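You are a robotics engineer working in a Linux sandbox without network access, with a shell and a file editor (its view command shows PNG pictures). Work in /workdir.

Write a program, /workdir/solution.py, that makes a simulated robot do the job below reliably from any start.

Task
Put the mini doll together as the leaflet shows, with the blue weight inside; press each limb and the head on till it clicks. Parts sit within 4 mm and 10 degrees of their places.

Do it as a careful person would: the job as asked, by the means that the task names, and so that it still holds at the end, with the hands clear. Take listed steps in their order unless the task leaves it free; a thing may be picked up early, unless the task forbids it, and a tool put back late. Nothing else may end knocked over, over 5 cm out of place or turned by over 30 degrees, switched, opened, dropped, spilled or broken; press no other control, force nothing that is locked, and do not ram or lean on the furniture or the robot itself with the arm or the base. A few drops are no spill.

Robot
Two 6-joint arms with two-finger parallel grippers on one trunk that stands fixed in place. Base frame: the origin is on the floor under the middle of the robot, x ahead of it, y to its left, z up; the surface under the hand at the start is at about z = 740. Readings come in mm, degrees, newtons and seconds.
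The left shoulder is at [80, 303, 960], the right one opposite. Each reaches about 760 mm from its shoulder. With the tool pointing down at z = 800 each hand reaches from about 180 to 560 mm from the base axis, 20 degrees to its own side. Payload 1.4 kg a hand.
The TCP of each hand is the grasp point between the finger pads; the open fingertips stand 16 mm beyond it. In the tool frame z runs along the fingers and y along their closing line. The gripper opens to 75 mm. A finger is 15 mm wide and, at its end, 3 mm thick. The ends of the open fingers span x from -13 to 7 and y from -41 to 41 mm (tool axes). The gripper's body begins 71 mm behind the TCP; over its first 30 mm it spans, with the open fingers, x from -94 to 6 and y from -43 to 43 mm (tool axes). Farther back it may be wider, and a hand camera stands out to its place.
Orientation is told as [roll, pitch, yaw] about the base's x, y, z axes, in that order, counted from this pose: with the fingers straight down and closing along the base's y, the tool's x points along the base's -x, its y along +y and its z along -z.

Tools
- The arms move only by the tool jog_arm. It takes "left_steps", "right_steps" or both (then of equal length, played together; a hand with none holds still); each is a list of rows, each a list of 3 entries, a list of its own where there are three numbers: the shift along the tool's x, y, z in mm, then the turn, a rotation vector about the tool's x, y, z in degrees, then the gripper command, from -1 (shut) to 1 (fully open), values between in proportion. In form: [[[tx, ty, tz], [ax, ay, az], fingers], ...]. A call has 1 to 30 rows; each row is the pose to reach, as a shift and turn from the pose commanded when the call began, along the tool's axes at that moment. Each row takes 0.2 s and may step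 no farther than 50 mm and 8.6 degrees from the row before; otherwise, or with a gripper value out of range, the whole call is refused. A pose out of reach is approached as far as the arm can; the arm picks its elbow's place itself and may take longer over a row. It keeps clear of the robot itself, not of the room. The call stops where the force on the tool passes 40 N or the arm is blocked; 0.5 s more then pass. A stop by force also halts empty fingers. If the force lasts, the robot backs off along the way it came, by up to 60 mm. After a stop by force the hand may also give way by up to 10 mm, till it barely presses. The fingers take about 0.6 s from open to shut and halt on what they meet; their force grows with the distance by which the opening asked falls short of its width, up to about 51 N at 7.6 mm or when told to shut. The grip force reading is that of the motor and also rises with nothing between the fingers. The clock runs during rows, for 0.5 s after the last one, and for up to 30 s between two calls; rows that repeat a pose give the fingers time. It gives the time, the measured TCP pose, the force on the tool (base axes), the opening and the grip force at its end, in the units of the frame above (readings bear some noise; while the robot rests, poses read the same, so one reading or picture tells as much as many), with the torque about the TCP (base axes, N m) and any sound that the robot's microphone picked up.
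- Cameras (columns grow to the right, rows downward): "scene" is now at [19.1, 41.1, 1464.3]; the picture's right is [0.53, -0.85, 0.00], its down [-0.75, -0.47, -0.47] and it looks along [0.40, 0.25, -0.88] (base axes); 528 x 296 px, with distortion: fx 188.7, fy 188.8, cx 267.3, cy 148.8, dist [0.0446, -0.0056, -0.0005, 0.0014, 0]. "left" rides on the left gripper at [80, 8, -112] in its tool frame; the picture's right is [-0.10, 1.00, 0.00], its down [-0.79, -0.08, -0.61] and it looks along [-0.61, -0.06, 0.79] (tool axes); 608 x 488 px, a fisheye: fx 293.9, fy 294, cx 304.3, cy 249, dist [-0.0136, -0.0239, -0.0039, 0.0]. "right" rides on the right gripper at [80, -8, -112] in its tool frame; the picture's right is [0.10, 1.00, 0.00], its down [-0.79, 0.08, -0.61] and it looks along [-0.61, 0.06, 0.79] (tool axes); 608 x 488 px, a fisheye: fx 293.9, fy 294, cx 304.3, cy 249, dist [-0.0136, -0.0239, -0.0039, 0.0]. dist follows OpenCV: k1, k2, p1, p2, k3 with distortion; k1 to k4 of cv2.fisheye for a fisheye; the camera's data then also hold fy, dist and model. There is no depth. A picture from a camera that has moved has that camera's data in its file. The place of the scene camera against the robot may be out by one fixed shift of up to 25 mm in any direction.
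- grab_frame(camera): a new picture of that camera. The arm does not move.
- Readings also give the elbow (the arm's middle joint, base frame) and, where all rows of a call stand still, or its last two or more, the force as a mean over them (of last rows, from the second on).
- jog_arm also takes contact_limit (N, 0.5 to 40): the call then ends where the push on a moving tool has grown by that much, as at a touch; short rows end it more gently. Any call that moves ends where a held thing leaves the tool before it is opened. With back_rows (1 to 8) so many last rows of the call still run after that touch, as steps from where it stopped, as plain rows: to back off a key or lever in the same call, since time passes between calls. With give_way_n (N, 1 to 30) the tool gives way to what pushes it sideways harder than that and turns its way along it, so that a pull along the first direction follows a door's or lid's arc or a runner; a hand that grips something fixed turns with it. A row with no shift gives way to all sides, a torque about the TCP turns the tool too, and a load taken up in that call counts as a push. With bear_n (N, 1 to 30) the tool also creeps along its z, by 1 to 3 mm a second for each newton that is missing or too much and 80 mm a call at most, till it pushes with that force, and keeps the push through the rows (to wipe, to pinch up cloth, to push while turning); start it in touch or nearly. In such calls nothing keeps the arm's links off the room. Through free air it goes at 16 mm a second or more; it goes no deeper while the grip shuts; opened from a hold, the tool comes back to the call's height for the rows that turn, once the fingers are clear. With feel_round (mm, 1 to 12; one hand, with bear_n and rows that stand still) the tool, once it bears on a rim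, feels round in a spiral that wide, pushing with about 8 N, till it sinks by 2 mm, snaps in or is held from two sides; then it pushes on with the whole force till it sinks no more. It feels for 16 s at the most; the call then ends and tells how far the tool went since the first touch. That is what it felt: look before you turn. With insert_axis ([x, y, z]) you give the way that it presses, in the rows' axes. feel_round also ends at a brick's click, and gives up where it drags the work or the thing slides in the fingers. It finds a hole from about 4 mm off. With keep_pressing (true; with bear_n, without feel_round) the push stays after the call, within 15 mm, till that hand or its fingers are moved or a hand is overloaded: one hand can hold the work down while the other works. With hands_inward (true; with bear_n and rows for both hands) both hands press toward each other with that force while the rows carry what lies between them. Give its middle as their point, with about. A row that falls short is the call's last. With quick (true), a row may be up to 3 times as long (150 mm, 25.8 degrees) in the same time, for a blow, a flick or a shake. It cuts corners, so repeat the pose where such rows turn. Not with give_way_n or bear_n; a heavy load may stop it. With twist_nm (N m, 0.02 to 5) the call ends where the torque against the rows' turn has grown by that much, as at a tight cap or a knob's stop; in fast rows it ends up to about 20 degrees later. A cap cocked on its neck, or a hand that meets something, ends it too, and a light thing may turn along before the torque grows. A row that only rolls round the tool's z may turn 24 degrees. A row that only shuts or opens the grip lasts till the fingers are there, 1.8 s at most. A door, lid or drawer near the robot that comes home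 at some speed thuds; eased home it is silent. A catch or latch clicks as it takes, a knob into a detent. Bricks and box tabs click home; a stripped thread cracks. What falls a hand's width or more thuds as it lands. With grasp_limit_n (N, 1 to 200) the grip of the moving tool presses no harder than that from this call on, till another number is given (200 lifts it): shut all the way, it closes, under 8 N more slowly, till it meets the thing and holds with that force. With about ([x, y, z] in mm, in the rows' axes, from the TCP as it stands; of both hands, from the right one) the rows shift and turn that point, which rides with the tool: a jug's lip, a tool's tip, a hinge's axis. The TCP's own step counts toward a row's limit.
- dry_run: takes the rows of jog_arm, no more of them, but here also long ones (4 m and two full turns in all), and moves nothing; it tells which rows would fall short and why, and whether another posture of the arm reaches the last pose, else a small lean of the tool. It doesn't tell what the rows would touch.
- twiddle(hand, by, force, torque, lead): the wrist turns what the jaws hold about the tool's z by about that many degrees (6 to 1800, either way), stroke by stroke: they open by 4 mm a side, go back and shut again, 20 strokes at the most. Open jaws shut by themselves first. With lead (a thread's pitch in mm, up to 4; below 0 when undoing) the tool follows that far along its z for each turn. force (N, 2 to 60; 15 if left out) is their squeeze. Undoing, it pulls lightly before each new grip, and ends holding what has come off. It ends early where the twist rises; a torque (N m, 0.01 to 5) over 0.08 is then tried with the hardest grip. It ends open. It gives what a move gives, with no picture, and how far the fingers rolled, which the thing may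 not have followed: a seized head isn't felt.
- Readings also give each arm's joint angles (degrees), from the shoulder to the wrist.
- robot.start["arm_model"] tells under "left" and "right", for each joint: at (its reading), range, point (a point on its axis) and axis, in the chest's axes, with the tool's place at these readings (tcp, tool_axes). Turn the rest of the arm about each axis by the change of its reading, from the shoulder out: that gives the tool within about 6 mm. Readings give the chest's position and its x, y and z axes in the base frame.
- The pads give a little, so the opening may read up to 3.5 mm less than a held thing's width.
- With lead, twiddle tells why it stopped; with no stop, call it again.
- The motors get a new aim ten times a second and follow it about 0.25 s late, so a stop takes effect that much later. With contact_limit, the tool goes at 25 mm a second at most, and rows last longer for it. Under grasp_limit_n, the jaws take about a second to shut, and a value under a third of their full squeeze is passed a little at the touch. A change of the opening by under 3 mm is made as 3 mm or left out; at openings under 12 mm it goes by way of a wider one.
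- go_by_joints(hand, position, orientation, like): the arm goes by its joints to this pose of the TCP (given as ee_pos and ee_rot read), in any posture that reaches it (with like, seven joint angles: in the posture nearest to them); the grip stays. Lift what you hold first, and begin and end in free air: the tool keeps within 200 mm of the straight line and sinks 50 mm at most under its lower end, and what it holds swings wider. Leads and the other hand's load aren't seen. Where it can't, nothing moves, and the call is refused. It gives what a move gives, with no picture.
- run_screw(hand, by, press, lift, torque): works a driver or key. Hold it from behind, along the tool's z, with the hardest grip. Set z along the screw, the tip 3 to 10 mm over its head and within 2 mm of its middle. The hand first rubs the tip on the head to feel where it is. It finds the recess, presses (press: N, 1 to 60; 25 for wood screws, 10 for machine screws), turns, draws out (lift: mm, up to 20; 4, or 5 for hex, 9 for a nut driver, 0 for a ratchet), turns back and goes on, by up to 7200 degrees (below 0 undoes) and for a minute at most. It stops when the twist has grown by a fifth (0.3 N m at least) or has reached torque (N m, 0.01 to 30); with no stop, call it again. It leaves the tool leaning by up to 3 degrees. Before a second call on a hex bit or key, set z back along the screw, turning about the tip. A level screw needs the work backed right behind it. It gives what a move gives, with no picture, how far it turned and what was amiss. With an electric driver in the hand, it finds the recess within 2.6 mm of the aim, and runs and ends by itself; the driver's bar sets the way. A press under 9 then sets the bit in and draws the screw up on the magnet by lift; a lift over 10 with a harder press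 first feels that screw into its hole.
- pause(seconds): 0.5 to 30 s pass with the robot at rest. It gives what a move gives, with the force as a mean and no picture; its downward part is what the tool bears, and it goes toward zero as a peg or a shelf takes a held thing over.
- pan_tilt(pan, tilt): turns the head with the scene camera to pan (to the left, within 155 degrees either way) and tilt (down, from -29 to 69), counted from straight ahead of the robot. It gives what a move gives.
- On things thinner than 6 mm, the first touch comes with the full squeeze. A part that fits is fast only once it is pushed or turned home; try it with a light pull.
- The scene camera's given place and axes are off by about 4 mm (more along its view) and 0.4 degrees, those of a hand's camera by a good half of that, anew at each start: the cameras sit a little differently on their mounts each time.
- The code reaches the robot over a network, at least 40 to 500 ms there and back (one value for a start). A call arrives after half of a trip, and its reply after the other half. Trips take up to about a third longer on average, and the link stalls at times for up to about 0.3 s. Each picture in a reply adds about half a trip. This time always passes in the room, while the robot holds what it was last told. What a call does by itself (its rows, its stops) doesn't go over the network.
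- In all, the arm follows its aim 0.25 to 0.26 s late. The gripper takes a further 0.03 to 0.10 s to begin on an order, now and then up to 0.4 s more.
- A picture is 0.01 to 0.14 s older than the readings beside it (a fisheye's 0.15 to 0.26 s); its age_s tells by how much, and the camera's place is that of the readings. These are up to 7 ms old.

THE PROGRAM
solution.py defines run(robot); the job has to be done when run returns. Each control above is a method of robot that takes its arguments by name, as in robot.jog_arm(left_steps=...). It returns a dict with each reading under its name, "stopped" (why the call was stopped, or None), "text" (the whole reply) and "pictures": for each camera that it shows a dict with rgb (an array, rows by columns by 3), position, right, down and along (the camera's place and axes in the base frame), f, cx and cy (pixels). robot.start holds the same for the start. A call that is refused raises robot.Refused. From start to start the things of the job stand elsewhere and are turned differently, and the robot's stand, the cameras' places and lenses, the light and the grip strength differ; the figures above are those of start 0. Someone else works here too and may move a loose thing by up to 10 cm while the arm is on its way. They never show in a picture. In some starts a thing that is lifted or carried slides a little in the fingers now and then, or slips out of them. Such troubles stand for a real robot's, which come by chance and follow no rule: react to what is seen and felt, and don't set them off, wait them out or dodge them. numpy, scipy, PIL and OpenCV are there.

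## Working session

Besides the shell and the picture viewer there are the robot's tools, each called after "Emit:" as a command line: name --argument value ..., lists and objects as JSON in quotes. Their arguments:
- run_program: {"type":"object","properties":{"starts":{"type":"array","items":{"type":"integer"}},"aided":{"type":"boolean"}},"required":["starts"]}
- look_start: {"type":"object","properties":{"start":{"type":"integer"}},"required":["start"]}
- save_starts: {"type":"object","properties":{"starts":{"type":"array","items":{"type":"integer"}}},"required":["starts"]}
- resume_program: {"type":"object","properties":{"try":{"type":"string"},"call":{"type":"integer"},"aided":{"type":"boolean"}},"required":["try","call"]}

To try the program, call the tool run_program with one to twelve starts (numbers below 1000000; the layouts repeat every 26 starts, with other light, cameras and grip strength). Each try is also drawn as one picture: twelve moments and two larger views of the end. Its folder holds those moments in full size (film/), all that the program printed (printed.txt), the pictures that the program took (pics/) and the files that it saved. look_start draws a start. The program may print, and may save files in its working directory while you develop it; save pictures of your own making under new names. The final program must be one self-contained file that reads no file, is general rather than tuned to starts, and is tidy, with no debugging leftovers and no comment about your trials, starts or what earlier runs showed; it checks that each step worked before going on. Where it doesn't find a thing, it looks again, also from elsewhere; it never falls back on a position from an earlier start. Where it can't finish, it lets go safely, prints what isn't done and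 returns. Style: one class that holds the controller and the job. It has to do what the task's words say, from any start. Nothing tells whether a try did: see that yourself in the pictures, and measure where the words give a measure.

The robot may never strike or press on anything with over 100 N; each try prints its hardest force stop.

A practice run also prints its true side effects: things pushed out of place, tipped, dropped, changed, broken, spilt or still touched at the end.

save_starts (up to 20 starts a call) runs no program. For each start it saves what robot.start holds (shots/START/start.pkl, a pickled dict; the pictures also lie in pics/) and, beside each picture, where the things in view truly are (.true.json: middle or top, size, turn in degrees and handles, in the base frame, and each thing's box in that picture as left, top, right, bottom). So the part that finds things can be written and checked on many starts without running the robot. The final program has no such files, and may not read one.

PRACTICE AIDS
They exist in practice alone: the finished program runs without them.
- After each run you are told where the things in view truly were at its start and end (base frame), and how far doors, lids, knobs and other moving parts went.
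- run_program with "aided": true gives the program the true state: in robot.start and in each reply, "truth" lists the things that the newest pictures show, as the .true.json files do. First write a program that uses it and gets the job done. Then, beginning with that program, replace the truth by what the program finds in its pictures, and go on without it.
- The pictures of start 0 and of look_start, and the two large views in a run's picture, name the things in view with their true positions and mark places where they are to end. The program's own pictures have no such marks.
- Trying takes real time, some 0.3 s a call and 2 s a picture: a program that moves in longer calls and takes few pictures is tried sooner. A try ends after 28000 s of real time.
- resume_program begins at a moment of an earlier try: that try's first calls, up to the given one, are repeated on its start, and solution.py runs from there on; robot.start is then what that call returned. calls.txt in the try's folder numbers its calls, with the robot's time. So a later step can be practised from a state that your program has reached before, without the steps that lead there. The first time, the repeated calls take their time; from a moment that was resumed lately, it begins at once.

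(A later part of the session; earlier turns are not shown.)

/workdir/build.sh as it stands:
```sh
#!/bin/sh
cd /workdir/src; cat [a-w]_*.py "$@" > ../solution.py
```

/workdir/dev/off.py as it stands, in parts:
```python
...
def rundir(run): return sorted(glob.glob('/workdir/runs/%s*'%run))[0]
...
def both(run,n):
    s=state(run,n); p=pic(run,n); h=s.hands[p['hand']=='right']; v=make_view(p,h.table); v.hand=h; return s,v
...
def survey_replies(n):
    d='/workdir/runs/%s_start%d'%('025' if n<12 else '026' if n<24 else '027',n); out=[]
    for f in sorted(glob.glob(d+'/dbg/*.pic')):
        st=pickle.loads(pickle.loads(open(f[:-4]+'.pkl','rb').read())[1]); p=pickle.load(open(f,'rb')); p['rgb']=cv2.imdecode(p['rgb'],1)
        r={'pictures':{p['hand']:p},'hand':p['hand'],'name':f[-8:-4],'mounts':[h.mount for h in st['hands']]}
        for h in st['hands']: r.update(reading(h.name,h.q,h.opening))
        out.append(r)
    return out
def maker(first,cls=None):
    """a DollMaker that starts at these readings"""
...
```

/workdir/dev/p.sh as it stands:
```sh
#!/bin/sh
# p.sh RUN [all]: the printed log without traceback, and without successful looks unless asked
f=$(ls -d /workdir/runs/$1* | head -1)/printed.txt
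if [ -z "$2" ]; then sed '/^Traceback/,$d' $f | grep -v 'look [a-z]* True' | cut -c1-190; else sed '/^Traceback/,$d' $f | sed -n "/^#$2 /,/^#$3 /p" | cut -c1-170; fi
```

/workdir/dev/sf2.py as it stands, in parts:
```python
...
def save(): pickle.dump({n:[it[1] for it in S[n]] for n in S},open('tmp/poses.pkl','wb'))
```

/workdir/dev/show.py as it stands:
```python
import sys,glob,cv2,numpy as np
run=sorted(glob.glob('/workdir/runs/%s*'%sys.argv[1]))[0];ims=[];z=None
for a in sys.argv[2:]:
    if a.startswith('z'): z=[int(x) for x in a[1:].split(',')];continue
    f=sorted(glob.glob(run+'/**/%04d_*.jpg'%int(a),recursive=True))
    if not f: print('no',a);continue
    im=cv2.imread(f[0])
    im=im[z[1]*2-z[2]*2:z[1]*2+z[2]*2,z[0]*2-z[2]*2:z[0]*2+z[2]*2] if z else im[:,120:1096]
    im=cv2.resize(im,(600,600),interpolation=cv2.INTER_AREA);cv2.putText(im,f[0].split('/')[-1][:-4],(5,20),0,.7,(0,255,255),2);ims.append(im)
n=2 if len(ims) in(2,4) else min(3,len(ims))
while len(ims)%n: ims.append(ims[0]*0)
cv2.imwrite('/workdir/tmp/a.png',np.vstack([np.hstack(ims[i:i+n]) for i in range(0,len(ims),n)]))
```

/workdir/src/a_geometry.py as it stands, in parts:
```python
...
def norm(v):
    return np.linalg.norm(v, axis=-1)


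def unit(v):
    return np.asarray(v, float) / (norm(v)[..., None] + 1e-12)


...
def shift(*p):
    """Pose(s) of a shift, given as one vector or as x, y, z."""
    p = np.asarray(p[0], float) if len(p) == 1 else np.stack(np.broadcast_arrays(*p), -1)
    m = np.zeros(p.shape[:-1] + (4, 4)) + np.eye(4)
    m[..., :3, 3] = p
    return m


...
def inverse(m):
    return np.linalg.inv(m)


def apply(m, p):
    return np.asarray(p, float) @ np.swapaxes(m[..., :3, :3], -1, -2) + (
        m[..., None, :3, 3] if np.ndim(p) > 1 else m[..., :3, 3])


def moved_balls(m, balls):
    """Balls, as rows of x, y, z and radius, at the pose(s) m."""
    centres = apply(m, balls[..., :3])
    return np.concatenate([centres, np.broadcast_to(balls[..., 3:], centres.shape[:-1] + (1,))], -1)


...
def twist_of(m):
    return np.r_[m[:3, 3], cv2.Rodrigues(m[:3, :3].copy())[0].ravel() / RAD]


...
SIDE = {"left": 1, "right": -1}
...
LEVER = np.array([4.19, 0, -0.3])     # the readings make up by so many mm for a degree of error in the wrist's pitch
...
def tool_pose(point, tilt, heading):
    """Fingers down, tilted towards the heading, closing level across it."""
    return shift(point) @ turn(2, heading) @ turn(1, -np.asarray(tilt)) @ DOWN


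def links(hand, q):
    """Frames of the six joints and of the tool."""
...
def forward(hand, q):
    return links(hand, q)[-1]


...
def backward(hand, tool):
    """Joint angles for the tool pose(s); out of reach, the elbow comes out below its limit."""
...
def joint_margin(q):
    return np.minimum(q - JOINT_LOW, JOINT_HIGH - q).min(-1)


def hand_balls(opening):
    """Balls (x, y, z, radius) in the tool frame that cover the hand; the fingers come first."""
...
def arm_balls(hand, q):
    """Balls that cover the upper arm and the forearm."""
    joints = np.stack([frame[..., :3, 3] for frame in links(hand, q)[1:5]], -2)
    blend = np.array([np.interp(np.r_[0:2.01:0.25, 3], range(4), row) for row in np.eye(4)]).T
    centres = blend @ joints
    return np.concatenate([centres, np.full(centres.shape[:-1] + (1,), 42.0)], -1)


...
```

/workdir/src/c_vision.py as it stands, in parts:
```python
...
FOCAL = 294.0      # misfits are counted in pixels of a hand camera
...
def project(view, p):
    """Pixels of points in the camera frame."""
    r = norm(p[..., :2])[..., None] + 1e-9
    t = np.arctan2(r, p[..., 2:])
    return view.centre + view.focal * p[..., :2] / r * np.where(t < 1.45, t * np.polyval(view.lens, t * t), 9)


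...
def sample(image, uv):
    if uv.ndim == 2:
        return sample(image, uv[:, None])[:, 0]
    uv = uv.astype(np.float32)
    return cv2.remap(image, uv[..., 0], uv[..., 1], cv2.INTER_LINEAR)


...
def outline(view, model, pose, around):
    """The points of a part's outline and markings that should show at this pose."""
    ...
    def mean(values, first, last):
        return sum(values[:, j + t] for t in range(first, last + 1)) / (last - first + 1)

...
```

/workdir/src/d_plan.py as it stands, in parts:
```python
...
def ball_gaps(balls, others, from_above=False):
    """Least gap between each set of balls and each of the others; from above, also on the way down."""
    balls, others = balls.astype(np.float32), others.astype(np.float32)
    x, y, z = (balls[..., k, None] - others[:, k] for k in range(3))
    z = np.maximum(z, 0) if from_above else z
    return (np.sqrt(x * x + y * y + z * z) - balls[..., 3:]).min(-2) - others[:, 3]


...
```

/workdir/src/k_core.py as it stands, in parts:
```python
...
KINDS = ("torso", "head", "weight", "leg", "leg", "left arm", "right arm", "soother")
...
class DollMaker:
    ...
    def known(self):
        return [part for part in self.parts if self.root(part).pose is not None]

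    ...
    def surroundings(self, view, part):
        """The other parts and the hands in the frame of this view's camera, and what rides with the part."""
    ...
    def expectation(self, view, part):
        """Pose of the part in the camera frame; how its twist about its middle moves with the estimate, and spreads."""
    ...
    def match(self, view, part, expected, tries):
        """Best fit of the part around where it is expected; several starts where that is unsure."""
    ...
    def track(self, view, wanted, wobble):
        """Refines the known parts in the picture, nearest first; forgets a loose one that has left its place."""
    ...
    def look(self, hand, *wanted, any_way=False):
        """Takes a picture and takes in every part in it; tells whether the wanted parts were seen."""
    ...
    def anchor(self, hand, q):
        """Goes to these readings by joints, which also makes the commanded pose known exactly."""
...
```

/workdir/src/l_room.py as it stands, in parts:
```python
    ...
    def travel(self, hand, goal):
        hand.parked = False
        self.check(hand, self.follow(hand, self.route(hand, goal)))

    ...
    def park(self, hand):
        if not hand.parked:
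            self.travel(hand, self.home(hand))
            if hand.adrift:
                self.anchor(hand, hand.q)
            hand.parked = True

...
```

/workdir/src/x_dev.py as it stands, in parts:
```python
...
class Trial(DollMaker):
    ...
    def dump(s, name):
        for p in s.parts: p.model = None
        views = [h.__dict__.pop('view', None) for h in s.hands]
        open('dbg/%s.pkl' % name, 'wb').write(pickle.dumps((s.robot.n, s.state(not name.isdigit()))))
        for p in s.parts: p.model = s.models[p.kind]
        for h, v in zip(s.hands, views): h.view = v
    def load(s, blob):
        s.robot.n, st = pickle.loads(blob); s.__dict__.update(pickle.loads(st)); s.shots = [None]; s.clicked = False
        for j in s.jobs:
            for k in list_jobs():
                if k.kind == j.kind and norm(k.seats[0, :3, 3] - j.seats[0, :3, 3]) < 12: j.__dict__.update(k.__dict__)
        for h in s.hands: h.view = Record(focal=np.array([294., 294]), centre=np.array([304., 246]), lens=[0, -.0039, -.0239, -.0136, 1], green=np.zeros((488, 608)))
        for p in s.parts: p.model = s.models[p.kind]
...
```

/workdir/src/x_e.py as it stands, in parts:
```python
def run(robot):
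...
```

View /workdir/tmp/a.png

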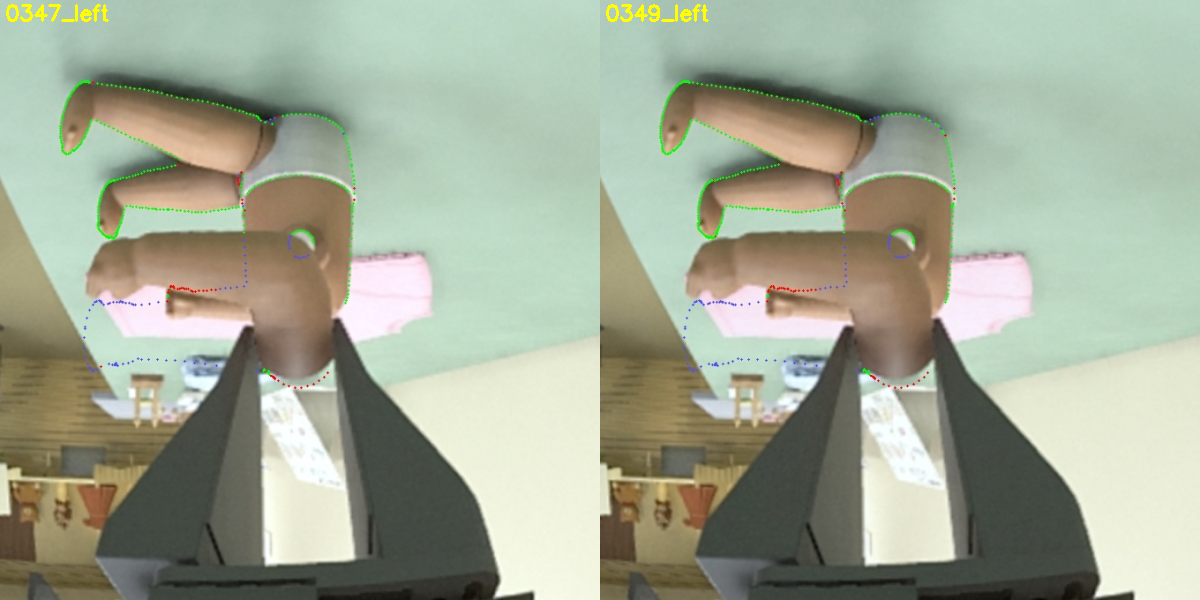

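```bash
cd /workdir/dev; export OMP_NUM_THREADS=1 OPENBLAS_NUM_THREADS=1; python3 show.py 036_start1 z304,200,170 276 555; cp ../tmp/a.png /tmp/1.png; python3 show.py 036_start16 z304,200,170 72; cp ../tmp/a.png /tmp/2.png;  python3 -c "
import cv2,numpy as np
a=[cv2.imread(f) for f in ('/tmp/1.png','/tmp/2.png')]
cv2.imwrite('/workdir/tmp/a.png',np.hstack(a))"; ./p.sh 036_start4 335 349
```

```text
(no output)
```

View /workdir/tmp/a.png

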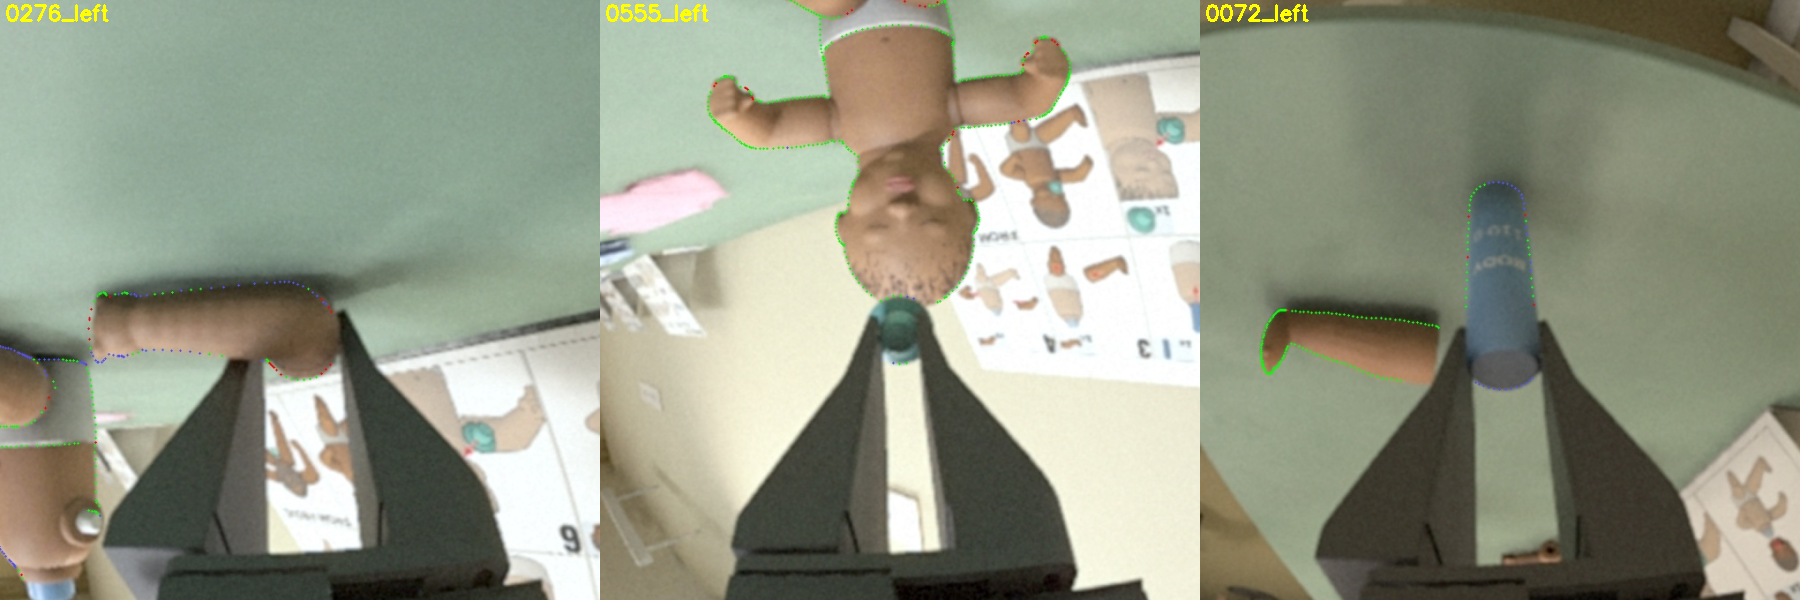

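```bash
cd /workdir/dev; export OMP_NUM_THREADS=1 OPENBLAS_NUM_THREADS=1; ls ../runs/036_start0/dbg | head -8; ls ../runs/*/dbg/*.pic | cut -d/ -f3 | uniq -c | tr '\n' ' '; du -sh ../runs; df -h /workdir | tail -1; cat refine.py | head -30
```

```text
0008.pic
0008.pkl
0008_left.jpg
0010.pic
0010.pkl
0010_left.jpg
0012.pic
0012.pkl
     13 009_start13      37 010_start13      53 014_start13      53 014_start39      35 014_start65      41 017_start13       9 018_start13      44 019_start13      13 022_start13      40 024_start13      10 025_start0      10 025_start1      10 025_start10      10 025_start11      10 025_start2      10 025_start3      10 025_start4      10 025_start5      10 025_start6      10 025_start7      10 025_start8      10 025_start9      10 026_start12      10 026_start13      10 026_start14      10 026_start15      10 026_start16      10 026_start17      10 026_start18      10 026_start19      10 026_start20      10 026_start21      10 026_start22      10 026_start23      10 027_start24      10 027_start25      52 030_start10      57 031_start10       7 032_start10      42 033_start10      78 034_start10      90 035_start10     303 036_start0     255 036_start1      54 036_start16     337 036_start24     313 036_start4     239 036_start8       4 037_start24       3 038_start24 3.2G	../runs
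/dev/vda        252G  4.7G   77G   6% /
"""refine.py KIND RUN... : Gauss-Newton on the decimal literals of a shape function, from logged pictures"""
from off import *
import re
from scipy.spatial import cKDTree
kind=sys.argv[1]; runs=[a for a in sys.argv[2:] if a[0]!='-']
text=open('/workdir/src/b_models.py').read()
name={'arm':'arm_shape'}.get(kind,kind+'_shape')
i=text.index('HIP = {' if kind=='torso' else 'def '+name); j=text.index('\n\n\n',text.index('def '+name)); body=text[i:j]
spans=[m.span() for m in re.finditer(r'-?\d+\.\d+',body)]; x0=np.array([float(body[a:b]) for a,b in spans])
def source(x,fmt='%.6f'):
    out=body
    for (a,b),v in list(zip(spans,x))[::-1]: out=out[:a]+fmt%v+out[b:]
    return out
def pieces(x,k):
    g=dict(globals()); exec(source(x),g); return g[name](SIDE[k.split()[0]]) if kind=='arm' else g[name]()
def points(x,k):
    return np.concatenate([mesh_edges(g,np.zeros((len(g)-1,g.shape[1])))[0] for g,c in pieces(x,k)])
far=float(os.environ.get('FAR',260)); S=[]; last={}
for run in runs:
    for f in sorted(glob.glob(rundir(run)+'/dbg/*.pic')):
        n=int(f[-8:-4]); s=state(run,n); h=s.hands[pic(run,n)['hand']=='right']; v=None
        for p in s.known():
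            if p.kind.split()[-1]!=kind: continue
            e=s.expectation(Record(hand=h),p)
            if norm(e.middle)>far or e.wobble>6 or e.middle[2]<.5*norm(e.middle): continue
            key=(run,h.name,p.index)
            if key in last and norm(twist_of(inverse(last[key])@e.pose))<9: continue
            if v is None: s,v=both(run,n); p=s.parts[p.index]; h=v.hand
            sp=e.spread+np.diag([1.]*3+[1.]*3)**2; around=s.surroundings(v,p)
            fit=fit_part(v,p.model,e.pose,sp,around)
```

```bash
cd /workdir/dev; export OMP_NUM_THREADS=1 OPENBLAS_NUM_THREADS=1; cat > t50.py <<'EOF'
from off import *
import off
def feats(v,table):
    image=(v.rgb*(np.array([0.84,1,0.84])*table[1]/table)).astype(np.float32)
    r,g,b=cv2.split(cv2.GaussianBlur(image,(0,0),0.7)); return np.dstack([np.log((r+4)/(g+4)),np.log((b+4)/(g+4)),(r+g+b)/(2.68*table[1])]).astype(np.float32)
def collect(s,v,tag):
    F=feats(v,v.hand.table); out=[]
    for p in s.known():
        if not p.fit or p.fit.match<.4 or p.fit.oddness>10: continue
        l=outline(v,p.model,p.fit.pose,s.surroundings(v,p))
        if len(l.point)<10 or norm(l.point).mean()>350: continue
        a=sample(F,project(v,unit(l.point)-2.5*l.outward/FOCAL)); b=sample(F,project(v,unit(l.point)+2.5*l.outward/FOCAL))
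        out.append(np.c_[np.full(len(a),tag),np.full(len(a),v.hand.index),l.colour,l.behind,l.by_hand,a,b,np.tile(v.hand.table,(len(a),1))][::2])
    return out
def job(run):
    out=[]
    if isinstance(run,int):
        LEVER[:]=(4.19,0,-.3); R=survey_replies(run); s=maker(R[0])
        for r in R:
            s.robot.grab_frame=lambda camera:r
            h=s.hands[r['hand']=='right']; s.look(h); out+=collect(s,h.view,run)
        return np.vstack(out)
    LEVER[:]=0
    for f in sorted(glob.glob(rundir(run)+'/dbg/*.pic'))[10::3]:
        s,v=both(run,int(f[-8:-4])); s.forget=lambda p:None
        for p in s.parts: p.fit=None
        s.track(v,[],12); out+=collect(s,v,100+int(run.split('start')[1]))
    return np.vstack(out)
from multiprocessing import Pool
np.save('/workdir/tmp/col.npy',np.vstack(Pool(2).map(job,['036_start%d'%n for n in (0,1,4,8,16,24)]+['035_start10']+list(range(26)),1)))
EOF
time python3 t50.py; python3 - <<'EOF'
import numpy as np, cv2
D=np.load('/workdir/tmp/col.npy'); print(D.shape)
ims=[]
def plot(sel):
    im=np.full((450,450,3),255,np.uint8)
    for x in np.arange(-.8,.9,.2):
        k=int(225+x*250); im[k]=220; im[:,k]=220
    im[225]=120; im[:,225]=120
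    d=D[sel]
    def dots(P,c):
        for r,b,l in P[np.random.permutation(len(P))[:2500]]: cv2.circle(im,(int(225+250*r),int(225-250*b)),0,c,-1)
    dots(d[(d[:,3]==0)&(d[:,4]==0)][:,8:11],(0,170,0))
    for c,col in ((1,(0,80,255)),(2,(130,130,130)),(4,(255,0,0)),(5,(200,200,0))): dots(d[(d[:,2]==c)&(d[:,4]==0)][:,5:8],col)
    return im,d[0,11:14]
for t in (100,101,104,108,116,124):
    for h in (0,1):
        im,tb=plot((D[:,0]==t)&(D[:,1]==h)); cv2.putText(im,'%d %d %s'%(t,h,tb.round()),(5,15),0,.5,(0,0,0),1); ims.append(im)
cv2.imwrite('/workdir/tmp/a.png',np.vstack([np.hstack(ims[i:i+4]) for i in (0,4,8)]))
EOF
```

```text
multiprocessing.pool.RemoteTraceback: 
"""
Traceback (most recent call last):
  File "/workdir/dev/t50.py", line 22, in job
    return np.vstack(out)
           ~~~~~~~~~^^^^^
ValueError: need at least one array to concatenate
"""

The above exception was the direct cause of the following exception:

Traceback (most recent call last):
  File "/workdir/dev/t50.py", line 30, in <module>
    np.save('/workdir/tmp/col.npy',np.vstack(Pool(2).map(job,['036_start%d'%n for n in (0,1,4,8,16,24)]+['035_start10']+list(range(26)),1)))
                                             ~~~~~~~~~~~^^^^^^^^^^^^^^^^^^^^^^^^^^^^^^^^^^^^^^^^^^^^^^^^^^^^^^^^^^^^^^^^^^^^^^^^^^^^^^^^^^
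ValueError: need at least one array to concatenate

real	2m15.386s
user	4m22.863s
sys	0m1.524s
Traceback (most recent call last):
  File "<stdin>", line 2, in <module>
FileNotFoundError: [Errno 2] No such file or directory: '/workdir/tmp/col.npy'
```

View /workdir/tmp/a.png

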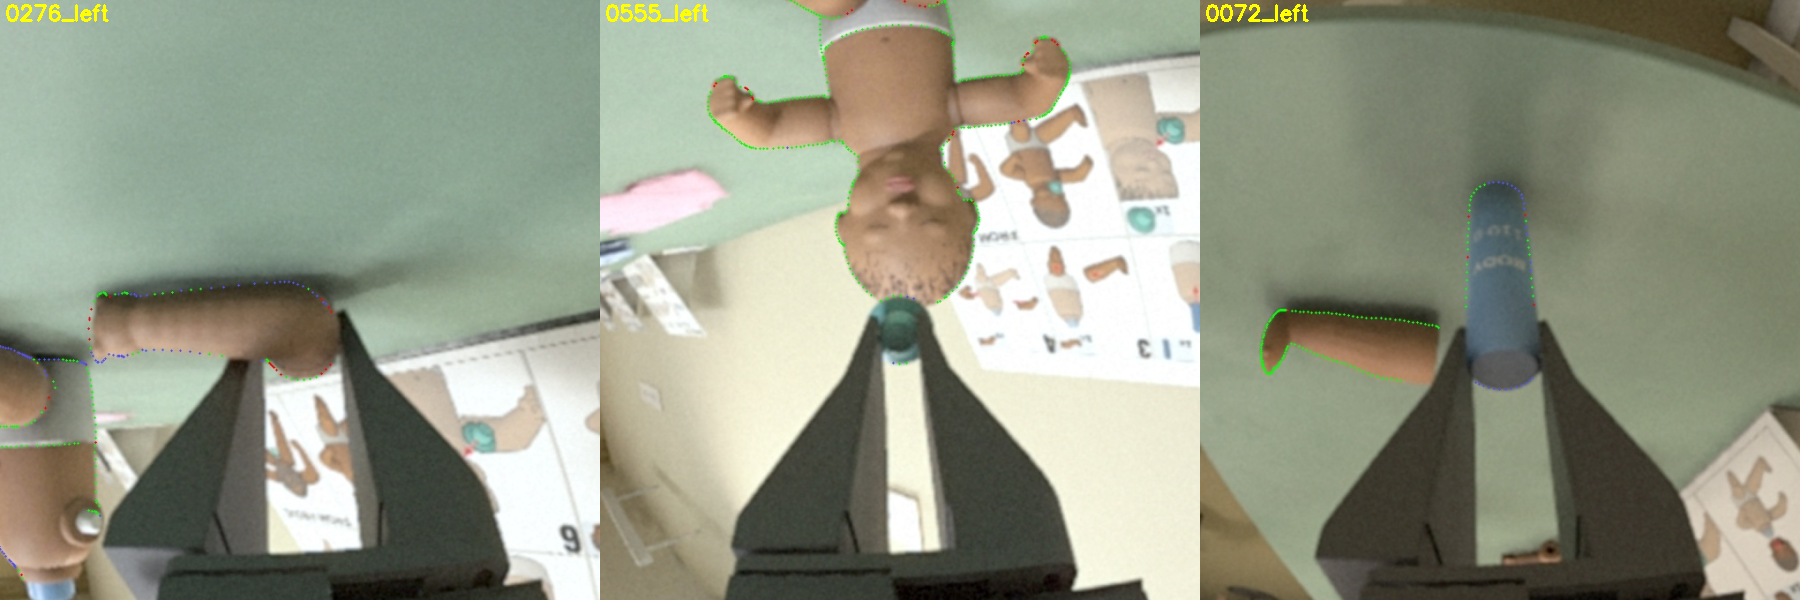

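```bash
cd /workdir/dev; export OMP_NUM_THREADS=1 OPENBLAS_NUM_THREADS=1; sed -i 's/^    out=\[\]$/    out=[np.zeros((0,14))]/; s/norm(l.point).mean()>350/norm(l.point).mean()>420/' t50.py; time python3 t50.py; cat > t51.py <<'EOF'
import numpy as np, cv2,sys
D=np.load('/workdir/tmp/col.npy'); print(D.shape)
ims=[]
def plot(sel):
    im=np.full((360,360,3),255,np.uint8)
    for x in np.arange(-.8,.9,.2):
        k=int(180+x*220); im[k]=220; im[:,k]=220
    im[180]=120; im[:,180]=120
    d=D[sel]
    def dots(P,c):
        for r,b,l in P[np.random.permutation(len(P))[:2500]]: cv2.circle(im,(int(180+220*r),int(180-220*b)),0,c,-1)
    dots(d[(d[:,3]==0)&(d[:,4]==0)][:,8:11],(0,170,0))
    for c,col in ((1,(0,80,255)),(2,(130,130,130)),(4,(255,0,0)),(5,(200,200,0))): dots(d[(d[:,2]==c)&(d[:,4]==0)][:,5:8],col)
    return im,d[0,11:14]
for t in (100,101,104,108,116,124):
    for h in (0,1):
        im,tb=plot((D[:,0]==t)&(D[:,1]==h)); cv2.putText(im,'%d %d %s'%(t,h,tb.round()),(5,15),0,.5,(0,0,0),1); ims.append(im)
cv2.imwrite('/workdir/tmp/a.png',np.vstack([np.hstack(ims[i:i+4]) for i in (0,4,8)]))
EOF
python3 t51.py
```

```text
(145412, 14)
real	2m21.812s
user	4m35.637s
sys	0m1.413s
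```

View /workdir/tmp/a.png

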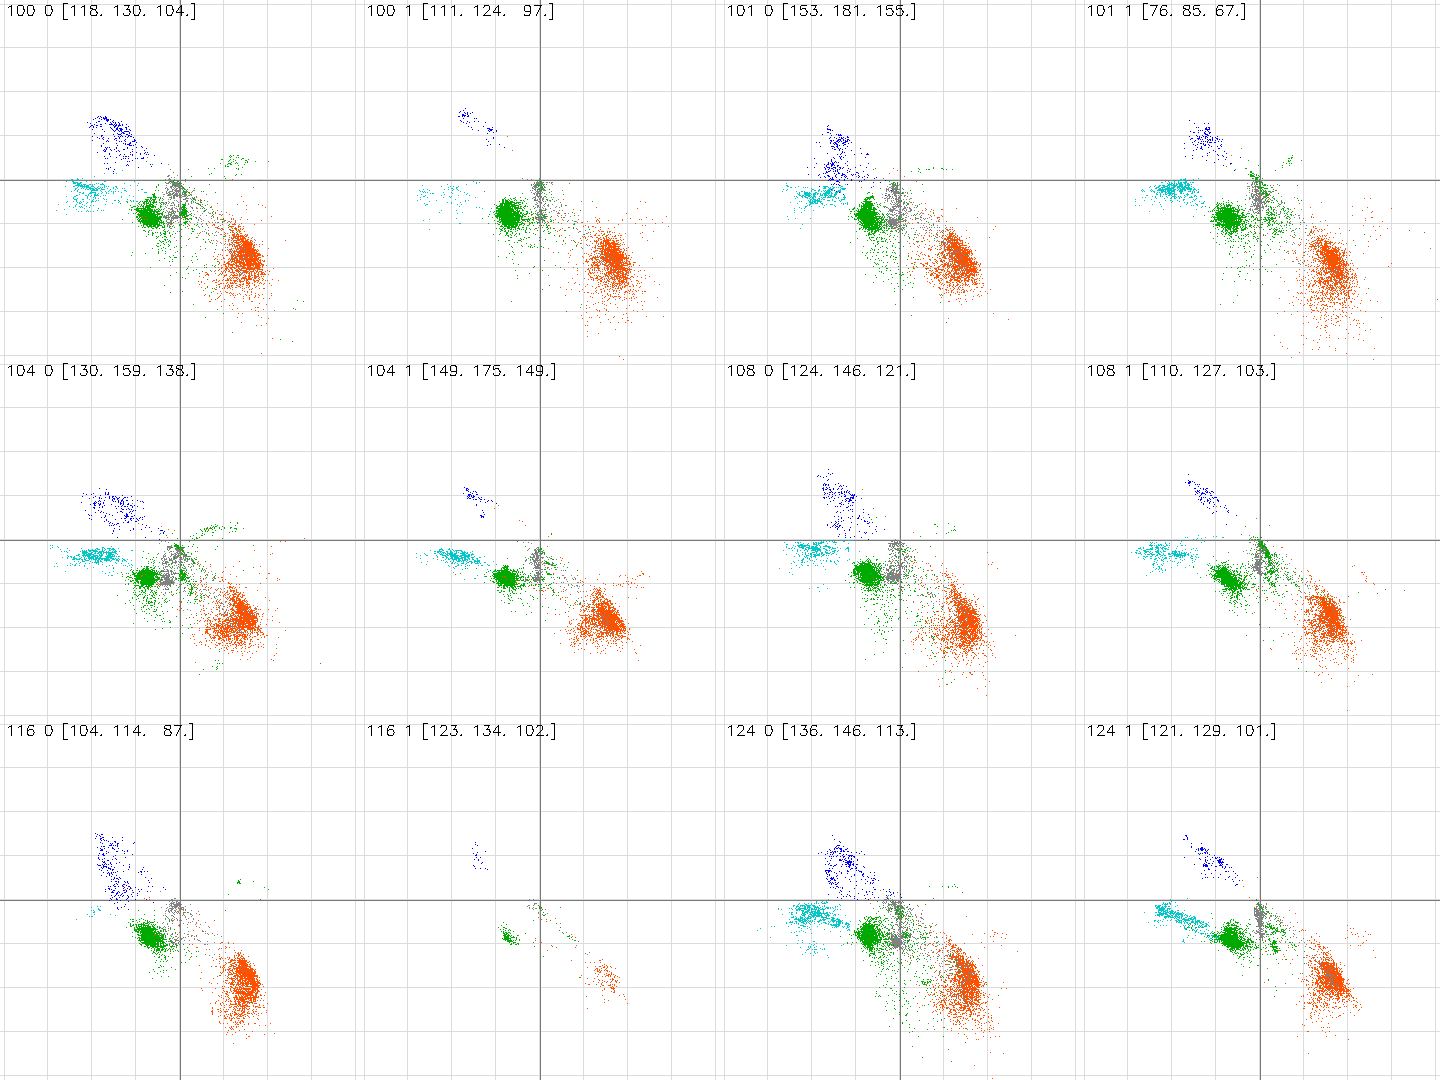

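```bash
cd /workdir/dev; export OMP_NUM_THREADS=1 OPENBLAS_NUM_THREADS=1; cat > reg.py <<'EOF'
"""regression of tracking over logged pictures: reg.py NAME [runs]"""
from off import *
def job(run):
    LEVER[:]=(4.19,0,-.3) if int(run[:3])>38 else 0; out=[]; rnd=np.random.default_rng(1)
    for f in sorted(glob.glob(rundir(run)+'/dbg/*.pic'))[10::int(os.environ.get('EVERY',5))]:
        n=int(f[-8:-4]); s,v=both(run,n); s.forget=lambda p:None
        for p in s.parts: p.fit=None
        s.track(v,[],12)
        for p in s.known():
            if not p.fit or p.fit.shown<25: continue
            e=s.expectation(v,p)
            if norm(e.middle)>330: continue
            d=unit(rnd.normal(size=3)*(1,1,.3))*20; e.pose=shift(d)@e.pose; e.middle=e.middle+d; e.spread=np.diag([2.]*3+[4]*3)**2; e.wobble=4
            w=s.match(v,p,e,1)
            out.append((run,n,p.kind,p.parent in s.hands,p.fit.match,p.fit.shown,p.fit.good,w.match,w.good and norm(apply(w.pose,p.model.middle)-e.middle+d)>8))
    return out
from multiprocessing import Pool
R=sum(Pool(2).map(job,sys.argv[2:] or ['036_start%d'%n for n in (0,1,4,8,16,24)],1),[])
pickle.dump(R,open('/workdir/tmp/reg_%s.pkl'%sys.argv[1],'wb'))
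for k in sorted(set(KINDS)):
    for held in (0,1):
        a=np.array([r[4:] for r in R if r[2]==k and r[3]==held],float)
        if len(a): print('%-10s held %d n %3d match p10 %.2f p50 %.2f good %.2f | wrong p90 %.2f accepted %.3f'%(k,held,len(a),*np.percentile(a[:,0],[10,50]),a[:,2].mean(),np.percentile(a[:,3],90),a[:,4].mean()))
EOF
time python3 reg.py a; sed -n '/^#33[0-9] /,/^#349 /p' ../runs/036_start4/printed.txt | cut -c1-170
```

```text
head       held 0 n 119 match p10 0.87 p50 0.96 good 0.98 | wrong p90 0.20 accepted 0.000
head       held 1 n  14 match p10 0.86 p50 0.93 good 1.00 | wrong p90 0.14 accepted 0.000
left arm   held 0 n 127 match p10 0.74 p50 0.88 good 0.94 | wrong p90 0.25 accepted 0.016
left arm   held 1 n  22 match p10 0.74 p50 0.87 good 0.95 | wrong p90 0.18 accepted 0.000
leg        held 0 n 319 match p10 0.73 p50 0.93 good 0.97 | wrong p90 0.36 accepted 0.022
leg        held 1 n  46 match p10 0.74 p50 0.87 good 1.00 | wrong p90 0.31 accepted 0.000
right arm  held 0 n 138 match p10 0.74 p50 0.89 good 0.96 | wrong p90 0.27 accepted 0.007
right arm  held 1 n  23 match p10 0.64 p50 0.81 good 0.91 | wrong p90 0.25 accepted 0.000
soother    held 0 n  87 match p10 0.59 p50 0.78 good 0.93 | wrong p90 0.16 accepted 0.000
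soother    held 1 n  75 match p10 0.47 p50 0.66 good 0.69 | wrong p90 0.08 accepted 0.000
torso      held 0 n 225 match p10 0.71 p50 0.82 good 0.98 | wrong p90 0.17 accepted 0.004
torso      held 1 n   6 match p10 0.83 p50 0.85 good 1.00 | wrong p90 0.09 accepted 0.000
weight     held 0 n  77 match p10 0.77 p50 0.95 good 0.96 | wrong p90 0.04 accepted 0.000
weight     held 1 n  19 match p10 0.54 p50 0.90 good 0.89 | wrong p90 0.69 accepted 0.211
#330 look left True right:0.88/347/0
#332 look left True right:0.93/269/1
#332 put [ 0.52  1.43 -0.31 -0.72 -0.97 -0.23]
#332 JOB right arm
#332 PICK left right arm at [ 550.86  320.81  751.98    0.41    5.93 -124.93] tilt 48
#334 look left True right:0.88/318/1
#336 look left True right:0.89/325/2
#338 look left True right:0.93/327/3
#340 look left True right:0.87/299/1
#343 look left True right:0.83/266/0
#344 picked 22.0 [ 1.11 -0.62 -0.15 -0.38  0.06  0.65]
#347 look left False torso:0.71/320/2 leg:0.91/180/0 leg:0.92/237/0 !lefta:0.21/53/0 !right:0.17/206/1 sooth:0.70/75/3
#348 look left False torso:0.68/322/0 leg:0.90/178/0 leg:0.92/235/0 !lefta:0.20/53/0 !right:0.43/209/1 sooth:0.84/75/0
#349 look left False torso:0.68/322/0 leg:0.89/178/0 leg:0.92/235/0 !lefta:0.19/53/0 !right:0.38/129/1 sooth:0.83/75/0
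real	1m3.605s
user	1m40.460s
sys	0m0.597s
```

```bash
cd /workdir/dev; export OMP_NUM_THREADS=1 OPENBLAS_NUM_THREADS=1; grep -h -e "other arm" -e STOPPED ../runs/03[0-6]*/printed.txt | cut -c1-200 | head -20; ./p.sh 036_start16 76 122 | cut -c1-150 | head -50; grep -E "^(8[0-9]|11[89]|120) " ../runs/036_start16/dbg/follow.txt | awk '{print $1,$2,$4, "goal",$17,$18,$19,$20,$21,$22,"got",$29,$30,$31,$32,$33,$34}'
```

```text
#354 STOPPED stopped in row 8 (left hand): the arm was blocked (arm near the other arm); the commanded pose is now the measured one
#266 STOPPED stopped in row 5 (left hand): the held thing left the tool; the commanded pose is now the measured one
#88 jog_arm ['left hand out of reach, approached as far as the arm can: row 3 (row 3: the arm would meet the other arm; short by 5.0 mm and 1.0 degrees)']
#90 jog_arm ['left hand out of reach, approached as far as the arm can: row 2 (row 2: the arm would meet the other arm; short by 5.0 mm and 0.0 degrees)']
#120 jog_arm ['right hand out of reach, approached as far as the arm can: row 16 (row 16: the arm would meet the other arm; short by 39.0 mm and 6.0 degrees)']
#152 STOPPED stopped in row 6 (left hand): the held thing left the tool; the commanded pose is now the measured one
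#439 STOPPED stopped in row 9 (left hand): the force on the tool passed its limit at 40 N (the readings are from after the stop); the commanded pose is now the measured one
#361 STOPPED stopped in row 13 (left hand): the force on the tool passed its limit at 40 N (the readings are from after the stop); the commanded pose is now the measured one
#76 JOB weight
#76 PICK left weight at [484.06 350.77 820.9   -0.2    1.1   -1.34] tilt 16
#76 picked 20.1 [ 0. -0.  0.  0.  0.  0.]
#78 look left True torso:0.82/392/1 head:0.80/32/0 weigh:0.73/189/0 leg:0.70/105/3 lefta:0.88/172/0 sooth:0.78/36/0
#79 look left True torso:0.82/395/0 head:0.82/32/0 weigh:0.74/189/0 leg:0.70/106/0 lefta:0.87/172/0 sooth:0.85/36/0
#82 look right True torso:0.83/448/0 head:0.99/163/0 weigh:0.92/160/0 leg:0.98/93/0 lefta:0.84/128/0 right:0.87/90/0 sooth:0.90/39/0
#83 look left True torso:0.79/381/0 !head:0.91/23/0 weigh:0.63/191/1 leg:0.89/107/0 lefta:0.89/173/0 right:0.92/118/0
#83 read [-1.16  0.61 93.1 ] seen [-1.3  -0.74 93.43 -0.16  0.17  1.55] F [ 4.4 -2.  -0.6]
#86 look right True torso:0.81/409/0 head:0.99/162/0 weigh:0.90/159/2 leg:0.98/92/0 lefta:0.82/127/0 right:0.88/91/0 sooth:0.91/39/0
#87 look left True torso:0.74/412/0 head:0.98/34/0 weigh:0.61/190/0 leg:0.89/108/0 lefta:0.84/181/0 right:0.91/128/1
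#87 read [-1.6  -0.84 71.84] seen [-1.86  0.35 72.08 -0.04  0.54  1.32] F [ 4.  -2.2  0.3]
#88 jog_arm ['left hand out of reach, approached as far as the arm can: row 3 (row 3: the arm would meet the other arm; short by 5.0 mm and 1.0 degree
Setback: the left hand was stopped
#88 RECOVER [('assemble', 2137), ('assemble', 1939), ('engage', 1869), ('check', 1401)]
#90 jog_arm ['left hand out of reach, approached as far as the arm can: row 2 (row 2: the arm would meet the other arm; short by 5.0 mm and 0.0 degree
#90 PICK left weight at [469.    74.11 842.97  -0.26   0.97 -24.86] tilt 16
#91 picked 20.1 [ 0. -0.  0.  0.  0.  0.]
#91 PUT [386.02  32.45 740.     0.     0.     8.32]
#93 look left True torso:0.88/541/0 head:0.98/49/0 weigh:0.65/187/0 leg:0.93/102/1 lefta:0.88/174/0 right:0.94/146/0 !sooth:0.84/24/0
#95 look left True torso:0.86/683/2 head:1.00/94/0 weigh:0.61/192/0 leg:0.91/64/0 lefta:0.81/180/0 right:0.93/156/0
#101 look left True torso:0.83/725/0 head:0.98/138/0 weigh:0.73/252/0 leg:0.74/82/0 lefta:0.82/95/0 right:0.91/147/0
#103 look left True torso:0.90/522/0 head:0.98/170/0 weigh:0.76/165/0 leg:0.95/187/0 lefta:0.86/172/0 right:0.94/144/0 sooth:0.89/31/0
#103 put [ 0.98 -1.19  0.19 -0.37  0.41 -1.01]
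#103 JOB weight
#103 PICK left weight at [387.16  31.41 740.19  -0.4    0.38   7.31] tilt 16
#105 look left True torso:0.87/407/1 head:0.98/187/0 weigh:0.91/166/1 leg:0.96/168/0 leg:0.98/176/0 lefta:0.94/88/0 right:1.00/50/0 sooth:0.92/41/0
#107 look left True torso:0.88/426/0 head:0.98/207/0 weigh:0.93/215/0 leg:0.96/181/0 leg:0.97/192/0 lefta:0.80/50/0 sooth:0.85/48/0
#109 look left True torso:0.87/344/0 head:0.96/222/2 weigh:0.92/241/0 leg:0.96/192/0 leg:0.98/184/0 lefta:0.81/44/0 sooth:0.86/45/0
#111 look left True torso:0.83/241/0 head:0.97/244/0 weigh:0.92/254/0 leg:0.96/198/0 leg:0.99/168/0 lefta:0.81/44/0 sooth:0.79/41/0
#114 look left True torso:0.84/342/1 head:0.98/239/0 weigh:0.91/189/0 leg:0.94/198/0 leg:0.98/205/0 lefta:0.98/29/0 right:0.94/46/0 sooth:0.79/41/0
#115 picked 19.8 [ 1.27 -0.22  0.09 -0.54 -0.75  0.74]
#117 look left True torso:0.78/397/0 head:0.99/58/0 weigh:0.69/189/0 leg:0.87/97/1 lefta:0.86/174/0 sooth:0.92/35/0
#118 look left True torso:0.78/392/0 head:1.00/57/0 weigh:0.71/189/0 leg:0.88/96/0 lefta:0.87/174/0 sooth:0.93/35/0
#120 jog_arm ['right hand out of reach, approached as far as the arm can: row 16 (row 16: the arm would meet the other arm; short by 39.0 mm and 6.0 d
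Setback: the right hand was stopped
#120 RECOVER [('assemble', 2137), ('assemble', 1936), ('observe', 1847), ('travel', 1392), ('check', 1401)]
#121 PICK left weight at [ 468.83   76.85  855.32   -1.06    1.09 -100.54] tilt 15
#123 picked 19.8 [-0.  0.  0.  0.  0.  0.]
#123 PUT [486.58 168.48 740.     0.     0.    49.7 ]
#125 look left True torso:0.91/491/0 weigh:0.94/189/0 leg:0.96/215/0 lefta:0.89/163/1 right:0.93/173/0
#127 look left True torso:0.92/696/1 weigh:0.98/193/0 leg:0.95/253/0 right:0.92/191/1
#134 settle left False 6 [ 1.41  0.85  1.84 -0.66 -1.99  0.28] bias [-0.05 -0.58 -0.1   0.01  0.14  0.19] band [0.3  0.55 0.57 0.43 0.46 0.45]
#138 look left True torso:0.91/836/0 weigh:0.92/253/0 leg:0.94/272/0 right:0.93/199/0
#140 look left True torso:0.94/395/0 weigh:0.92/163/0 leg:0.96/213/0 lefta:0.87/151/0 right:0.90/172/0
#140 put [ 0.12 -1.18  0.74  0.04 -0.4   1.3 ]
#140 JOB weight
#140 PICK left weight at [487.56 167.81 740.74   0.21  -0.36  51.  ] tilt 24
#142 look left True torso:0.81/546/1 head:0.97/159/0 weigh:0.87/183/1 leg:0.93/181/0 lefta:0.84/160/0 right:0.96/161/0
#144 look left True torso:0.82/590/2 head:0.88/165/0 weigh:0.88/230/0 leg:0.93/202/0 lefta:0.87/104/0 right:0.91/151/0
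#146 look left True torso:0.81/622/1 head:0.91/166/0 weigh:0.89/249/0 leg:0.91/210/0 lefta:0.87/43/0 right:0.95/123/0 !sooth:0.32/18/0
80 0 3 goal 27.659 46.395 45.703 79.145 76.719 -65.759 got 27.64 46.848 45.442 79.489 76.736 -66.091
81 1 18 goal 69.528 24.111 88.009 63.354 151.572 89.786 got 69.81 23.824 87.587 64.149 150.946 90.237
84 0 3 goal 27.596 46.56 48.254 77.215 76.739 -67.654 got 27.634 46.839 48.624 77.025 76.714 -67.525
85 0 4 goal 27.608 46.109 51.121 74.795 76.753 -67.647 got 27.693 46.455 51.067 74.977 76.709 -67.567
88 0 3 goal 27.774 47.186 47.207 77.904 76.648 -68.851 got 27.926 46.667 49.434 76.431 76.463 -68.018
119 0 2 goal 27.843 47.121 44.849 80.966 76.88 -73.883 got 27.906 47.683 45.094 81.213 76.601 -74.007
120 1 19 goal 68.229 25.233 93.242 55.418 143.673 87.691 got 61.826 22.056 85.897 66.273 139.454 81.997
```

```bash
cd /workdir/dev; export OMP_NUM_THREADS=1 OPENBLAS_NUM_THREADS=1; cat > t52.py <<'EOF'
from off import *
for ql,qr,ol,orr in (((27.9,46.7,49.4,76.4,76.5,-68),(69.8,23.8,87.6,64.1,150.9,90.2),20,75),((27.9,47.7,45.1,81.2,76.6,-74),(61.8,22.1,85.9,66.3,139.5,82),20,75)):
    B=[np.vstack([moved_balls(forward(n,np.array(q)),hand_balls(o)),arm_balls(n,np.array(q))]) for n,q,o in (('left',ql,ol),('right',qr,orr))]
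    G=norm(B[0][:,None,:3]-B[1][:,:3])-B[0][:,None,3]-B[1][:,3]
    for k in np.argsort(G,None)[:5]:
        i,j=np.unravel_index(k,G.shape); print(i,j,'%.0f'%G[i,j],B[0][i],B[1][j])
    for n,q in (('left',ql),('right',qr)): print(n,[f[:3,3].round() for f in links(n,np.array(q))[2:]])
print(hand_balls(20)[60:])
EOF
python3 t52.py; python3 - <<'EOF'
import pickle
s=pickle.load(open('/workdir/shots/0/start.pkl','rb')); print(s['arm_model'].keys()); print({k:(v if k not in('left','right') else list(v)) for k,v in s['arm_model'].items()})
EOF
ls ../runs/036_start16/film
```

```text
75 18 64 [ 357.94  142.25 1157.87   42.  ] [ 313.13   64.67 1084.04   10.  ]
75 59 72 [ 357.94  142.25 1157.87   42.  ] [ 290.53   57.31 1086.36   16.  ]
74 59 73 [ 302.71  171.49 1149.46   42.  ] [ 290.53   57.31 1086.36   16.  ]
74 18 74 [ 302.71  171.49 1149.46   42.  ] [ 313.13   64.67 1084.04   10.  ]
73 78 75 [ 247.47  200.74 1141.06   42.  ] [ 192.02   58.83 1094.25   42.  ]
left [array([ 247.,  201., 1141.]), array([ 468.,   84., 1175.]), array([ 477.,   79., 1101.]), array([ 477.,   79., 1101.]), array([483.,  77., 929.])]
right [array([ 104., -181., 1202.]), array([ 190.,   53., 1168.]), array([ 192.,   59., 1094.]), array([ 192.,   59., 1094.]), array([312.,  25., 975.])]
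56 18 64 [ 435.32   30.85 1036.38   16.  ] [ 355.05   34.17 1076.65   10.  ]
56 17 65 [ 435.32   30.85 1036.38   16.  ] [ 347.32   37.31 1057.51   10.  ]
56 16 68 [ 435.32   30.85 1036.38   16.  ] [ 340.99   39.85 1037.08   11.  ]
56 13 70 [ 435.32   30.85 1036.38   16.  ] [ 342.56   35.77 1017.48    9.  ]
52 17 72 [ 440.5    53.5  1030.37   16.  ] [ 347.32   37.31 1057.51   10.  ]
left [array([ 250.,  199., 1138.]), array([ 469.,   83., 1186.]), array([ 476.,   80., 1112.]), array([ 476.,   80., 1112.]), array([482.,  79., 940.])]
right [array([ 116., -195., 1205.]), array([ 235.,   27., 1186.]), array([ 239.,   33., 1112.]), array([ 239.,   33., 1112.]), array([329.,  -6., 971.])]
[[ -44.    0. -105.   33.]
 [ -44.    0. -135.   33.]
 [ -44.    0. -165.   33.]
 [ -85.    0. -103.   24.]
 [  83.    0. -116.   22.]
 [  58.    0. -122.   11.]
 [  38.    0. -124.   11.]
 [  16.    0. -126.   12.]
 [  -4.    0. -128.   12.]]
dict_keys(['left', 'right'])
{'left': ['at', 'range', 'point', 'axis', 'slides', 'tcp', 'tool_axes'], 'right': ['at', 'range', 'point', 'axis', 'slides', 'tcp', 'tool_axes']}
00_0s.png
01_19s.png
02_50s.png
03_79s.png
04_98s.png
05_124s.png
06_153s.png
07_196s.png
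08_235s.png
09_284s.png
10_363s.png
11_408s.png
```

```bash
cd /workdir/dev; export OMP_NUM_THREADS=1 OPENBLAS_NUM_THREADS=1; cat > t53.py <<'EOF'
from off import *
for d in sorted(glob.glob('/workdir/runs/03[0-6]*')):
    rows=[]
    for f in sorted(glob.glob(d+'/dbg/0*.pkl')):
        st=pickle.loads(pickle.loads(open(f,'rb').read())[1]); H=[moved_balls(forward(h.name,h.q),hand_balls(h.opening)) for h in st['hands']]; A=[arm_balls(h.name,h.q) for h in st['hands']]
        rows.append((int(f[-8:-4]),ball_gaps(A[0],A[1]).min(),min(ball_gaps(A[0],H[1]).min(),ball_gaps(A[1],H[0]).min()),ball_gaps(H[0],H[1]).min()))
    if rows:
        r=np.array(rows); print(d[-12:],*['%s %.0f (#%d)'%(n,r[:,k].min(),r[r[:,k].argmin(),0]) for k,n in ((1,'arm-arm'),(2,'arm-hand'),(3,'hand-hand'))])
EOF
python3 t53.py; grep -l "arm near the other" ../runs/*/printed.txt; cat ../src/x_e.py
```

```text
/030_start10 arm-arm 140 (#113) arm-hand 68 (#113) hand-hand 65 (#113)
/031_start10 arm-arm 147 (#96) arm-hand 78 (#96) hand-hand 29 (#142)
/032_start10 arm-arm 319 (#106) arm-hand 322 (#104) hand-hand 328 (#104)
/033_start10 arm-arm 157 (#137) arm-hand 105 (#146) hand-hand 27 (#148)
/034_start10 arm-arm 127 (#331) arm-hand 68 (#335) hand-hand 3 (#335)
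/035_start10 arm-arm 85 (#481) arm-hand 75 (#443) hand-hand 2 (#364)
s/036_start0 arm-arm 67 (#458) arm-hand 82 (#487) hand-hand 5 (#614)
s/036_start1 arm-arm 106 (#385) arm-hand 44 (#385) hand-hand 8 (#404)
/036_start16 arm-arm 76 (#82) arm-hand 64 (#86) hand-hand 99 (#86)
/036_start24 arm-arm 84 (#298) arm-hand 41 (#356) hand-hand 1 (#369)
s/036_start4 arm-arm 87 (#282) arm-hand 54 (#282) hand-hand 12 (#450)
s/036_start8 arm-arm 91 (#89) arm-hand 75 (#154) hand-hand 8 (#156)
../runs/019_start13/printed.txt
../runs/022_start13/printed.txt
../runs/034_start10/printed.txt


def run(robot):
    s = Trial(robot)
    h = s.hands[0]
    def show(t):
        r = s.robot.last
        print(t, r.get('clock'), r['left_joint angles'], 'cmd', backward('left', h.command), r['left_contact_force'], r['left_torque'], 'radial', twist_of(inverse(turn(2, -h.q[0]) @ forward('left', h.q))@turn(2, -h.q[0]) @ h.command)[:3])
    s.park(s.hands[1])
    h.asked = 32
    s.follow(h, np.linspace(h.q, [22.5, 34, 63, 67, 90, -60], 4))
    s.anchor(h, h.q); show('anchor')
    for q1, q5, q6 in ((32.8, 90, -60), (10, 112.4, -103), (32.8, 112.4, -103)):
        s.follow(h, np.linspace(h.q, [q1, 50, 60, 60, q5, q6], 8))
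        for q3 in (45, 38, 33, 29, 25):
            q = np.array([q1, 66, q3, 96 - q3, q5, q6])
            ok = s.play([(h, np.vstack([np.linspace(backward('left', h.command), q, 6), q, q]))]); show('q3 %d' % q3)
            if not ok: break
        s.snapshot(h)
        s.note(s.robot.grab_frame(camera='scene'))
```

```bash
cd /workdir; cat > src/x_e.py <<'EOF'


def run(robot):
    import re
    s = Trial(robot); rnd = np.random.default_rng(0); L, R = s.hands; data = []
    for h in s.hands: s.anchor(h, h.q)
    s.park(L); s.park(R)
    def draw(h, near=None):
        while True:
            p = rnd.uniform((330, -100, 900), (520, 200, 980)) if near is None else near + rnd.normal(size=3) * 50
            t = tool_pose(p, rnd.uniform(0, 65), SIDE[h.name] * rnd.uniform(-110, 40)); q = backward(h.name, t)
            if joint_margin(q) > 5: return t, q
    for k in range(9):
        t, q = draw(R); s.travel(R, t)
        for j in range(22):
            path = np.linspace(backward('left', L.command), draw(L, t[:3, 3])[1], 31)[1:]
            path = path[0] + (path[-1] - path[0]) * (1 - np.linspace(1, 0, 30)[:, None] ** 1.6)
            tw = [twist_of(m) for m in inverse(L.command) @ forward('left', path)]
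            text = robot.dry_run(left_steps=[[x[:3].tolist(), x[3:].tolist(), 1.0] for x in tw])['text']
            if k == 0 and j < 3: print(text[:600])
            data.append((R.q.copy(), path, text))
    pickle.dump(data, open('dbg/guard.pkl', 'wb'))
EOF
./build.sh x_dev.py x_e.py
```

```text
(no output)
```

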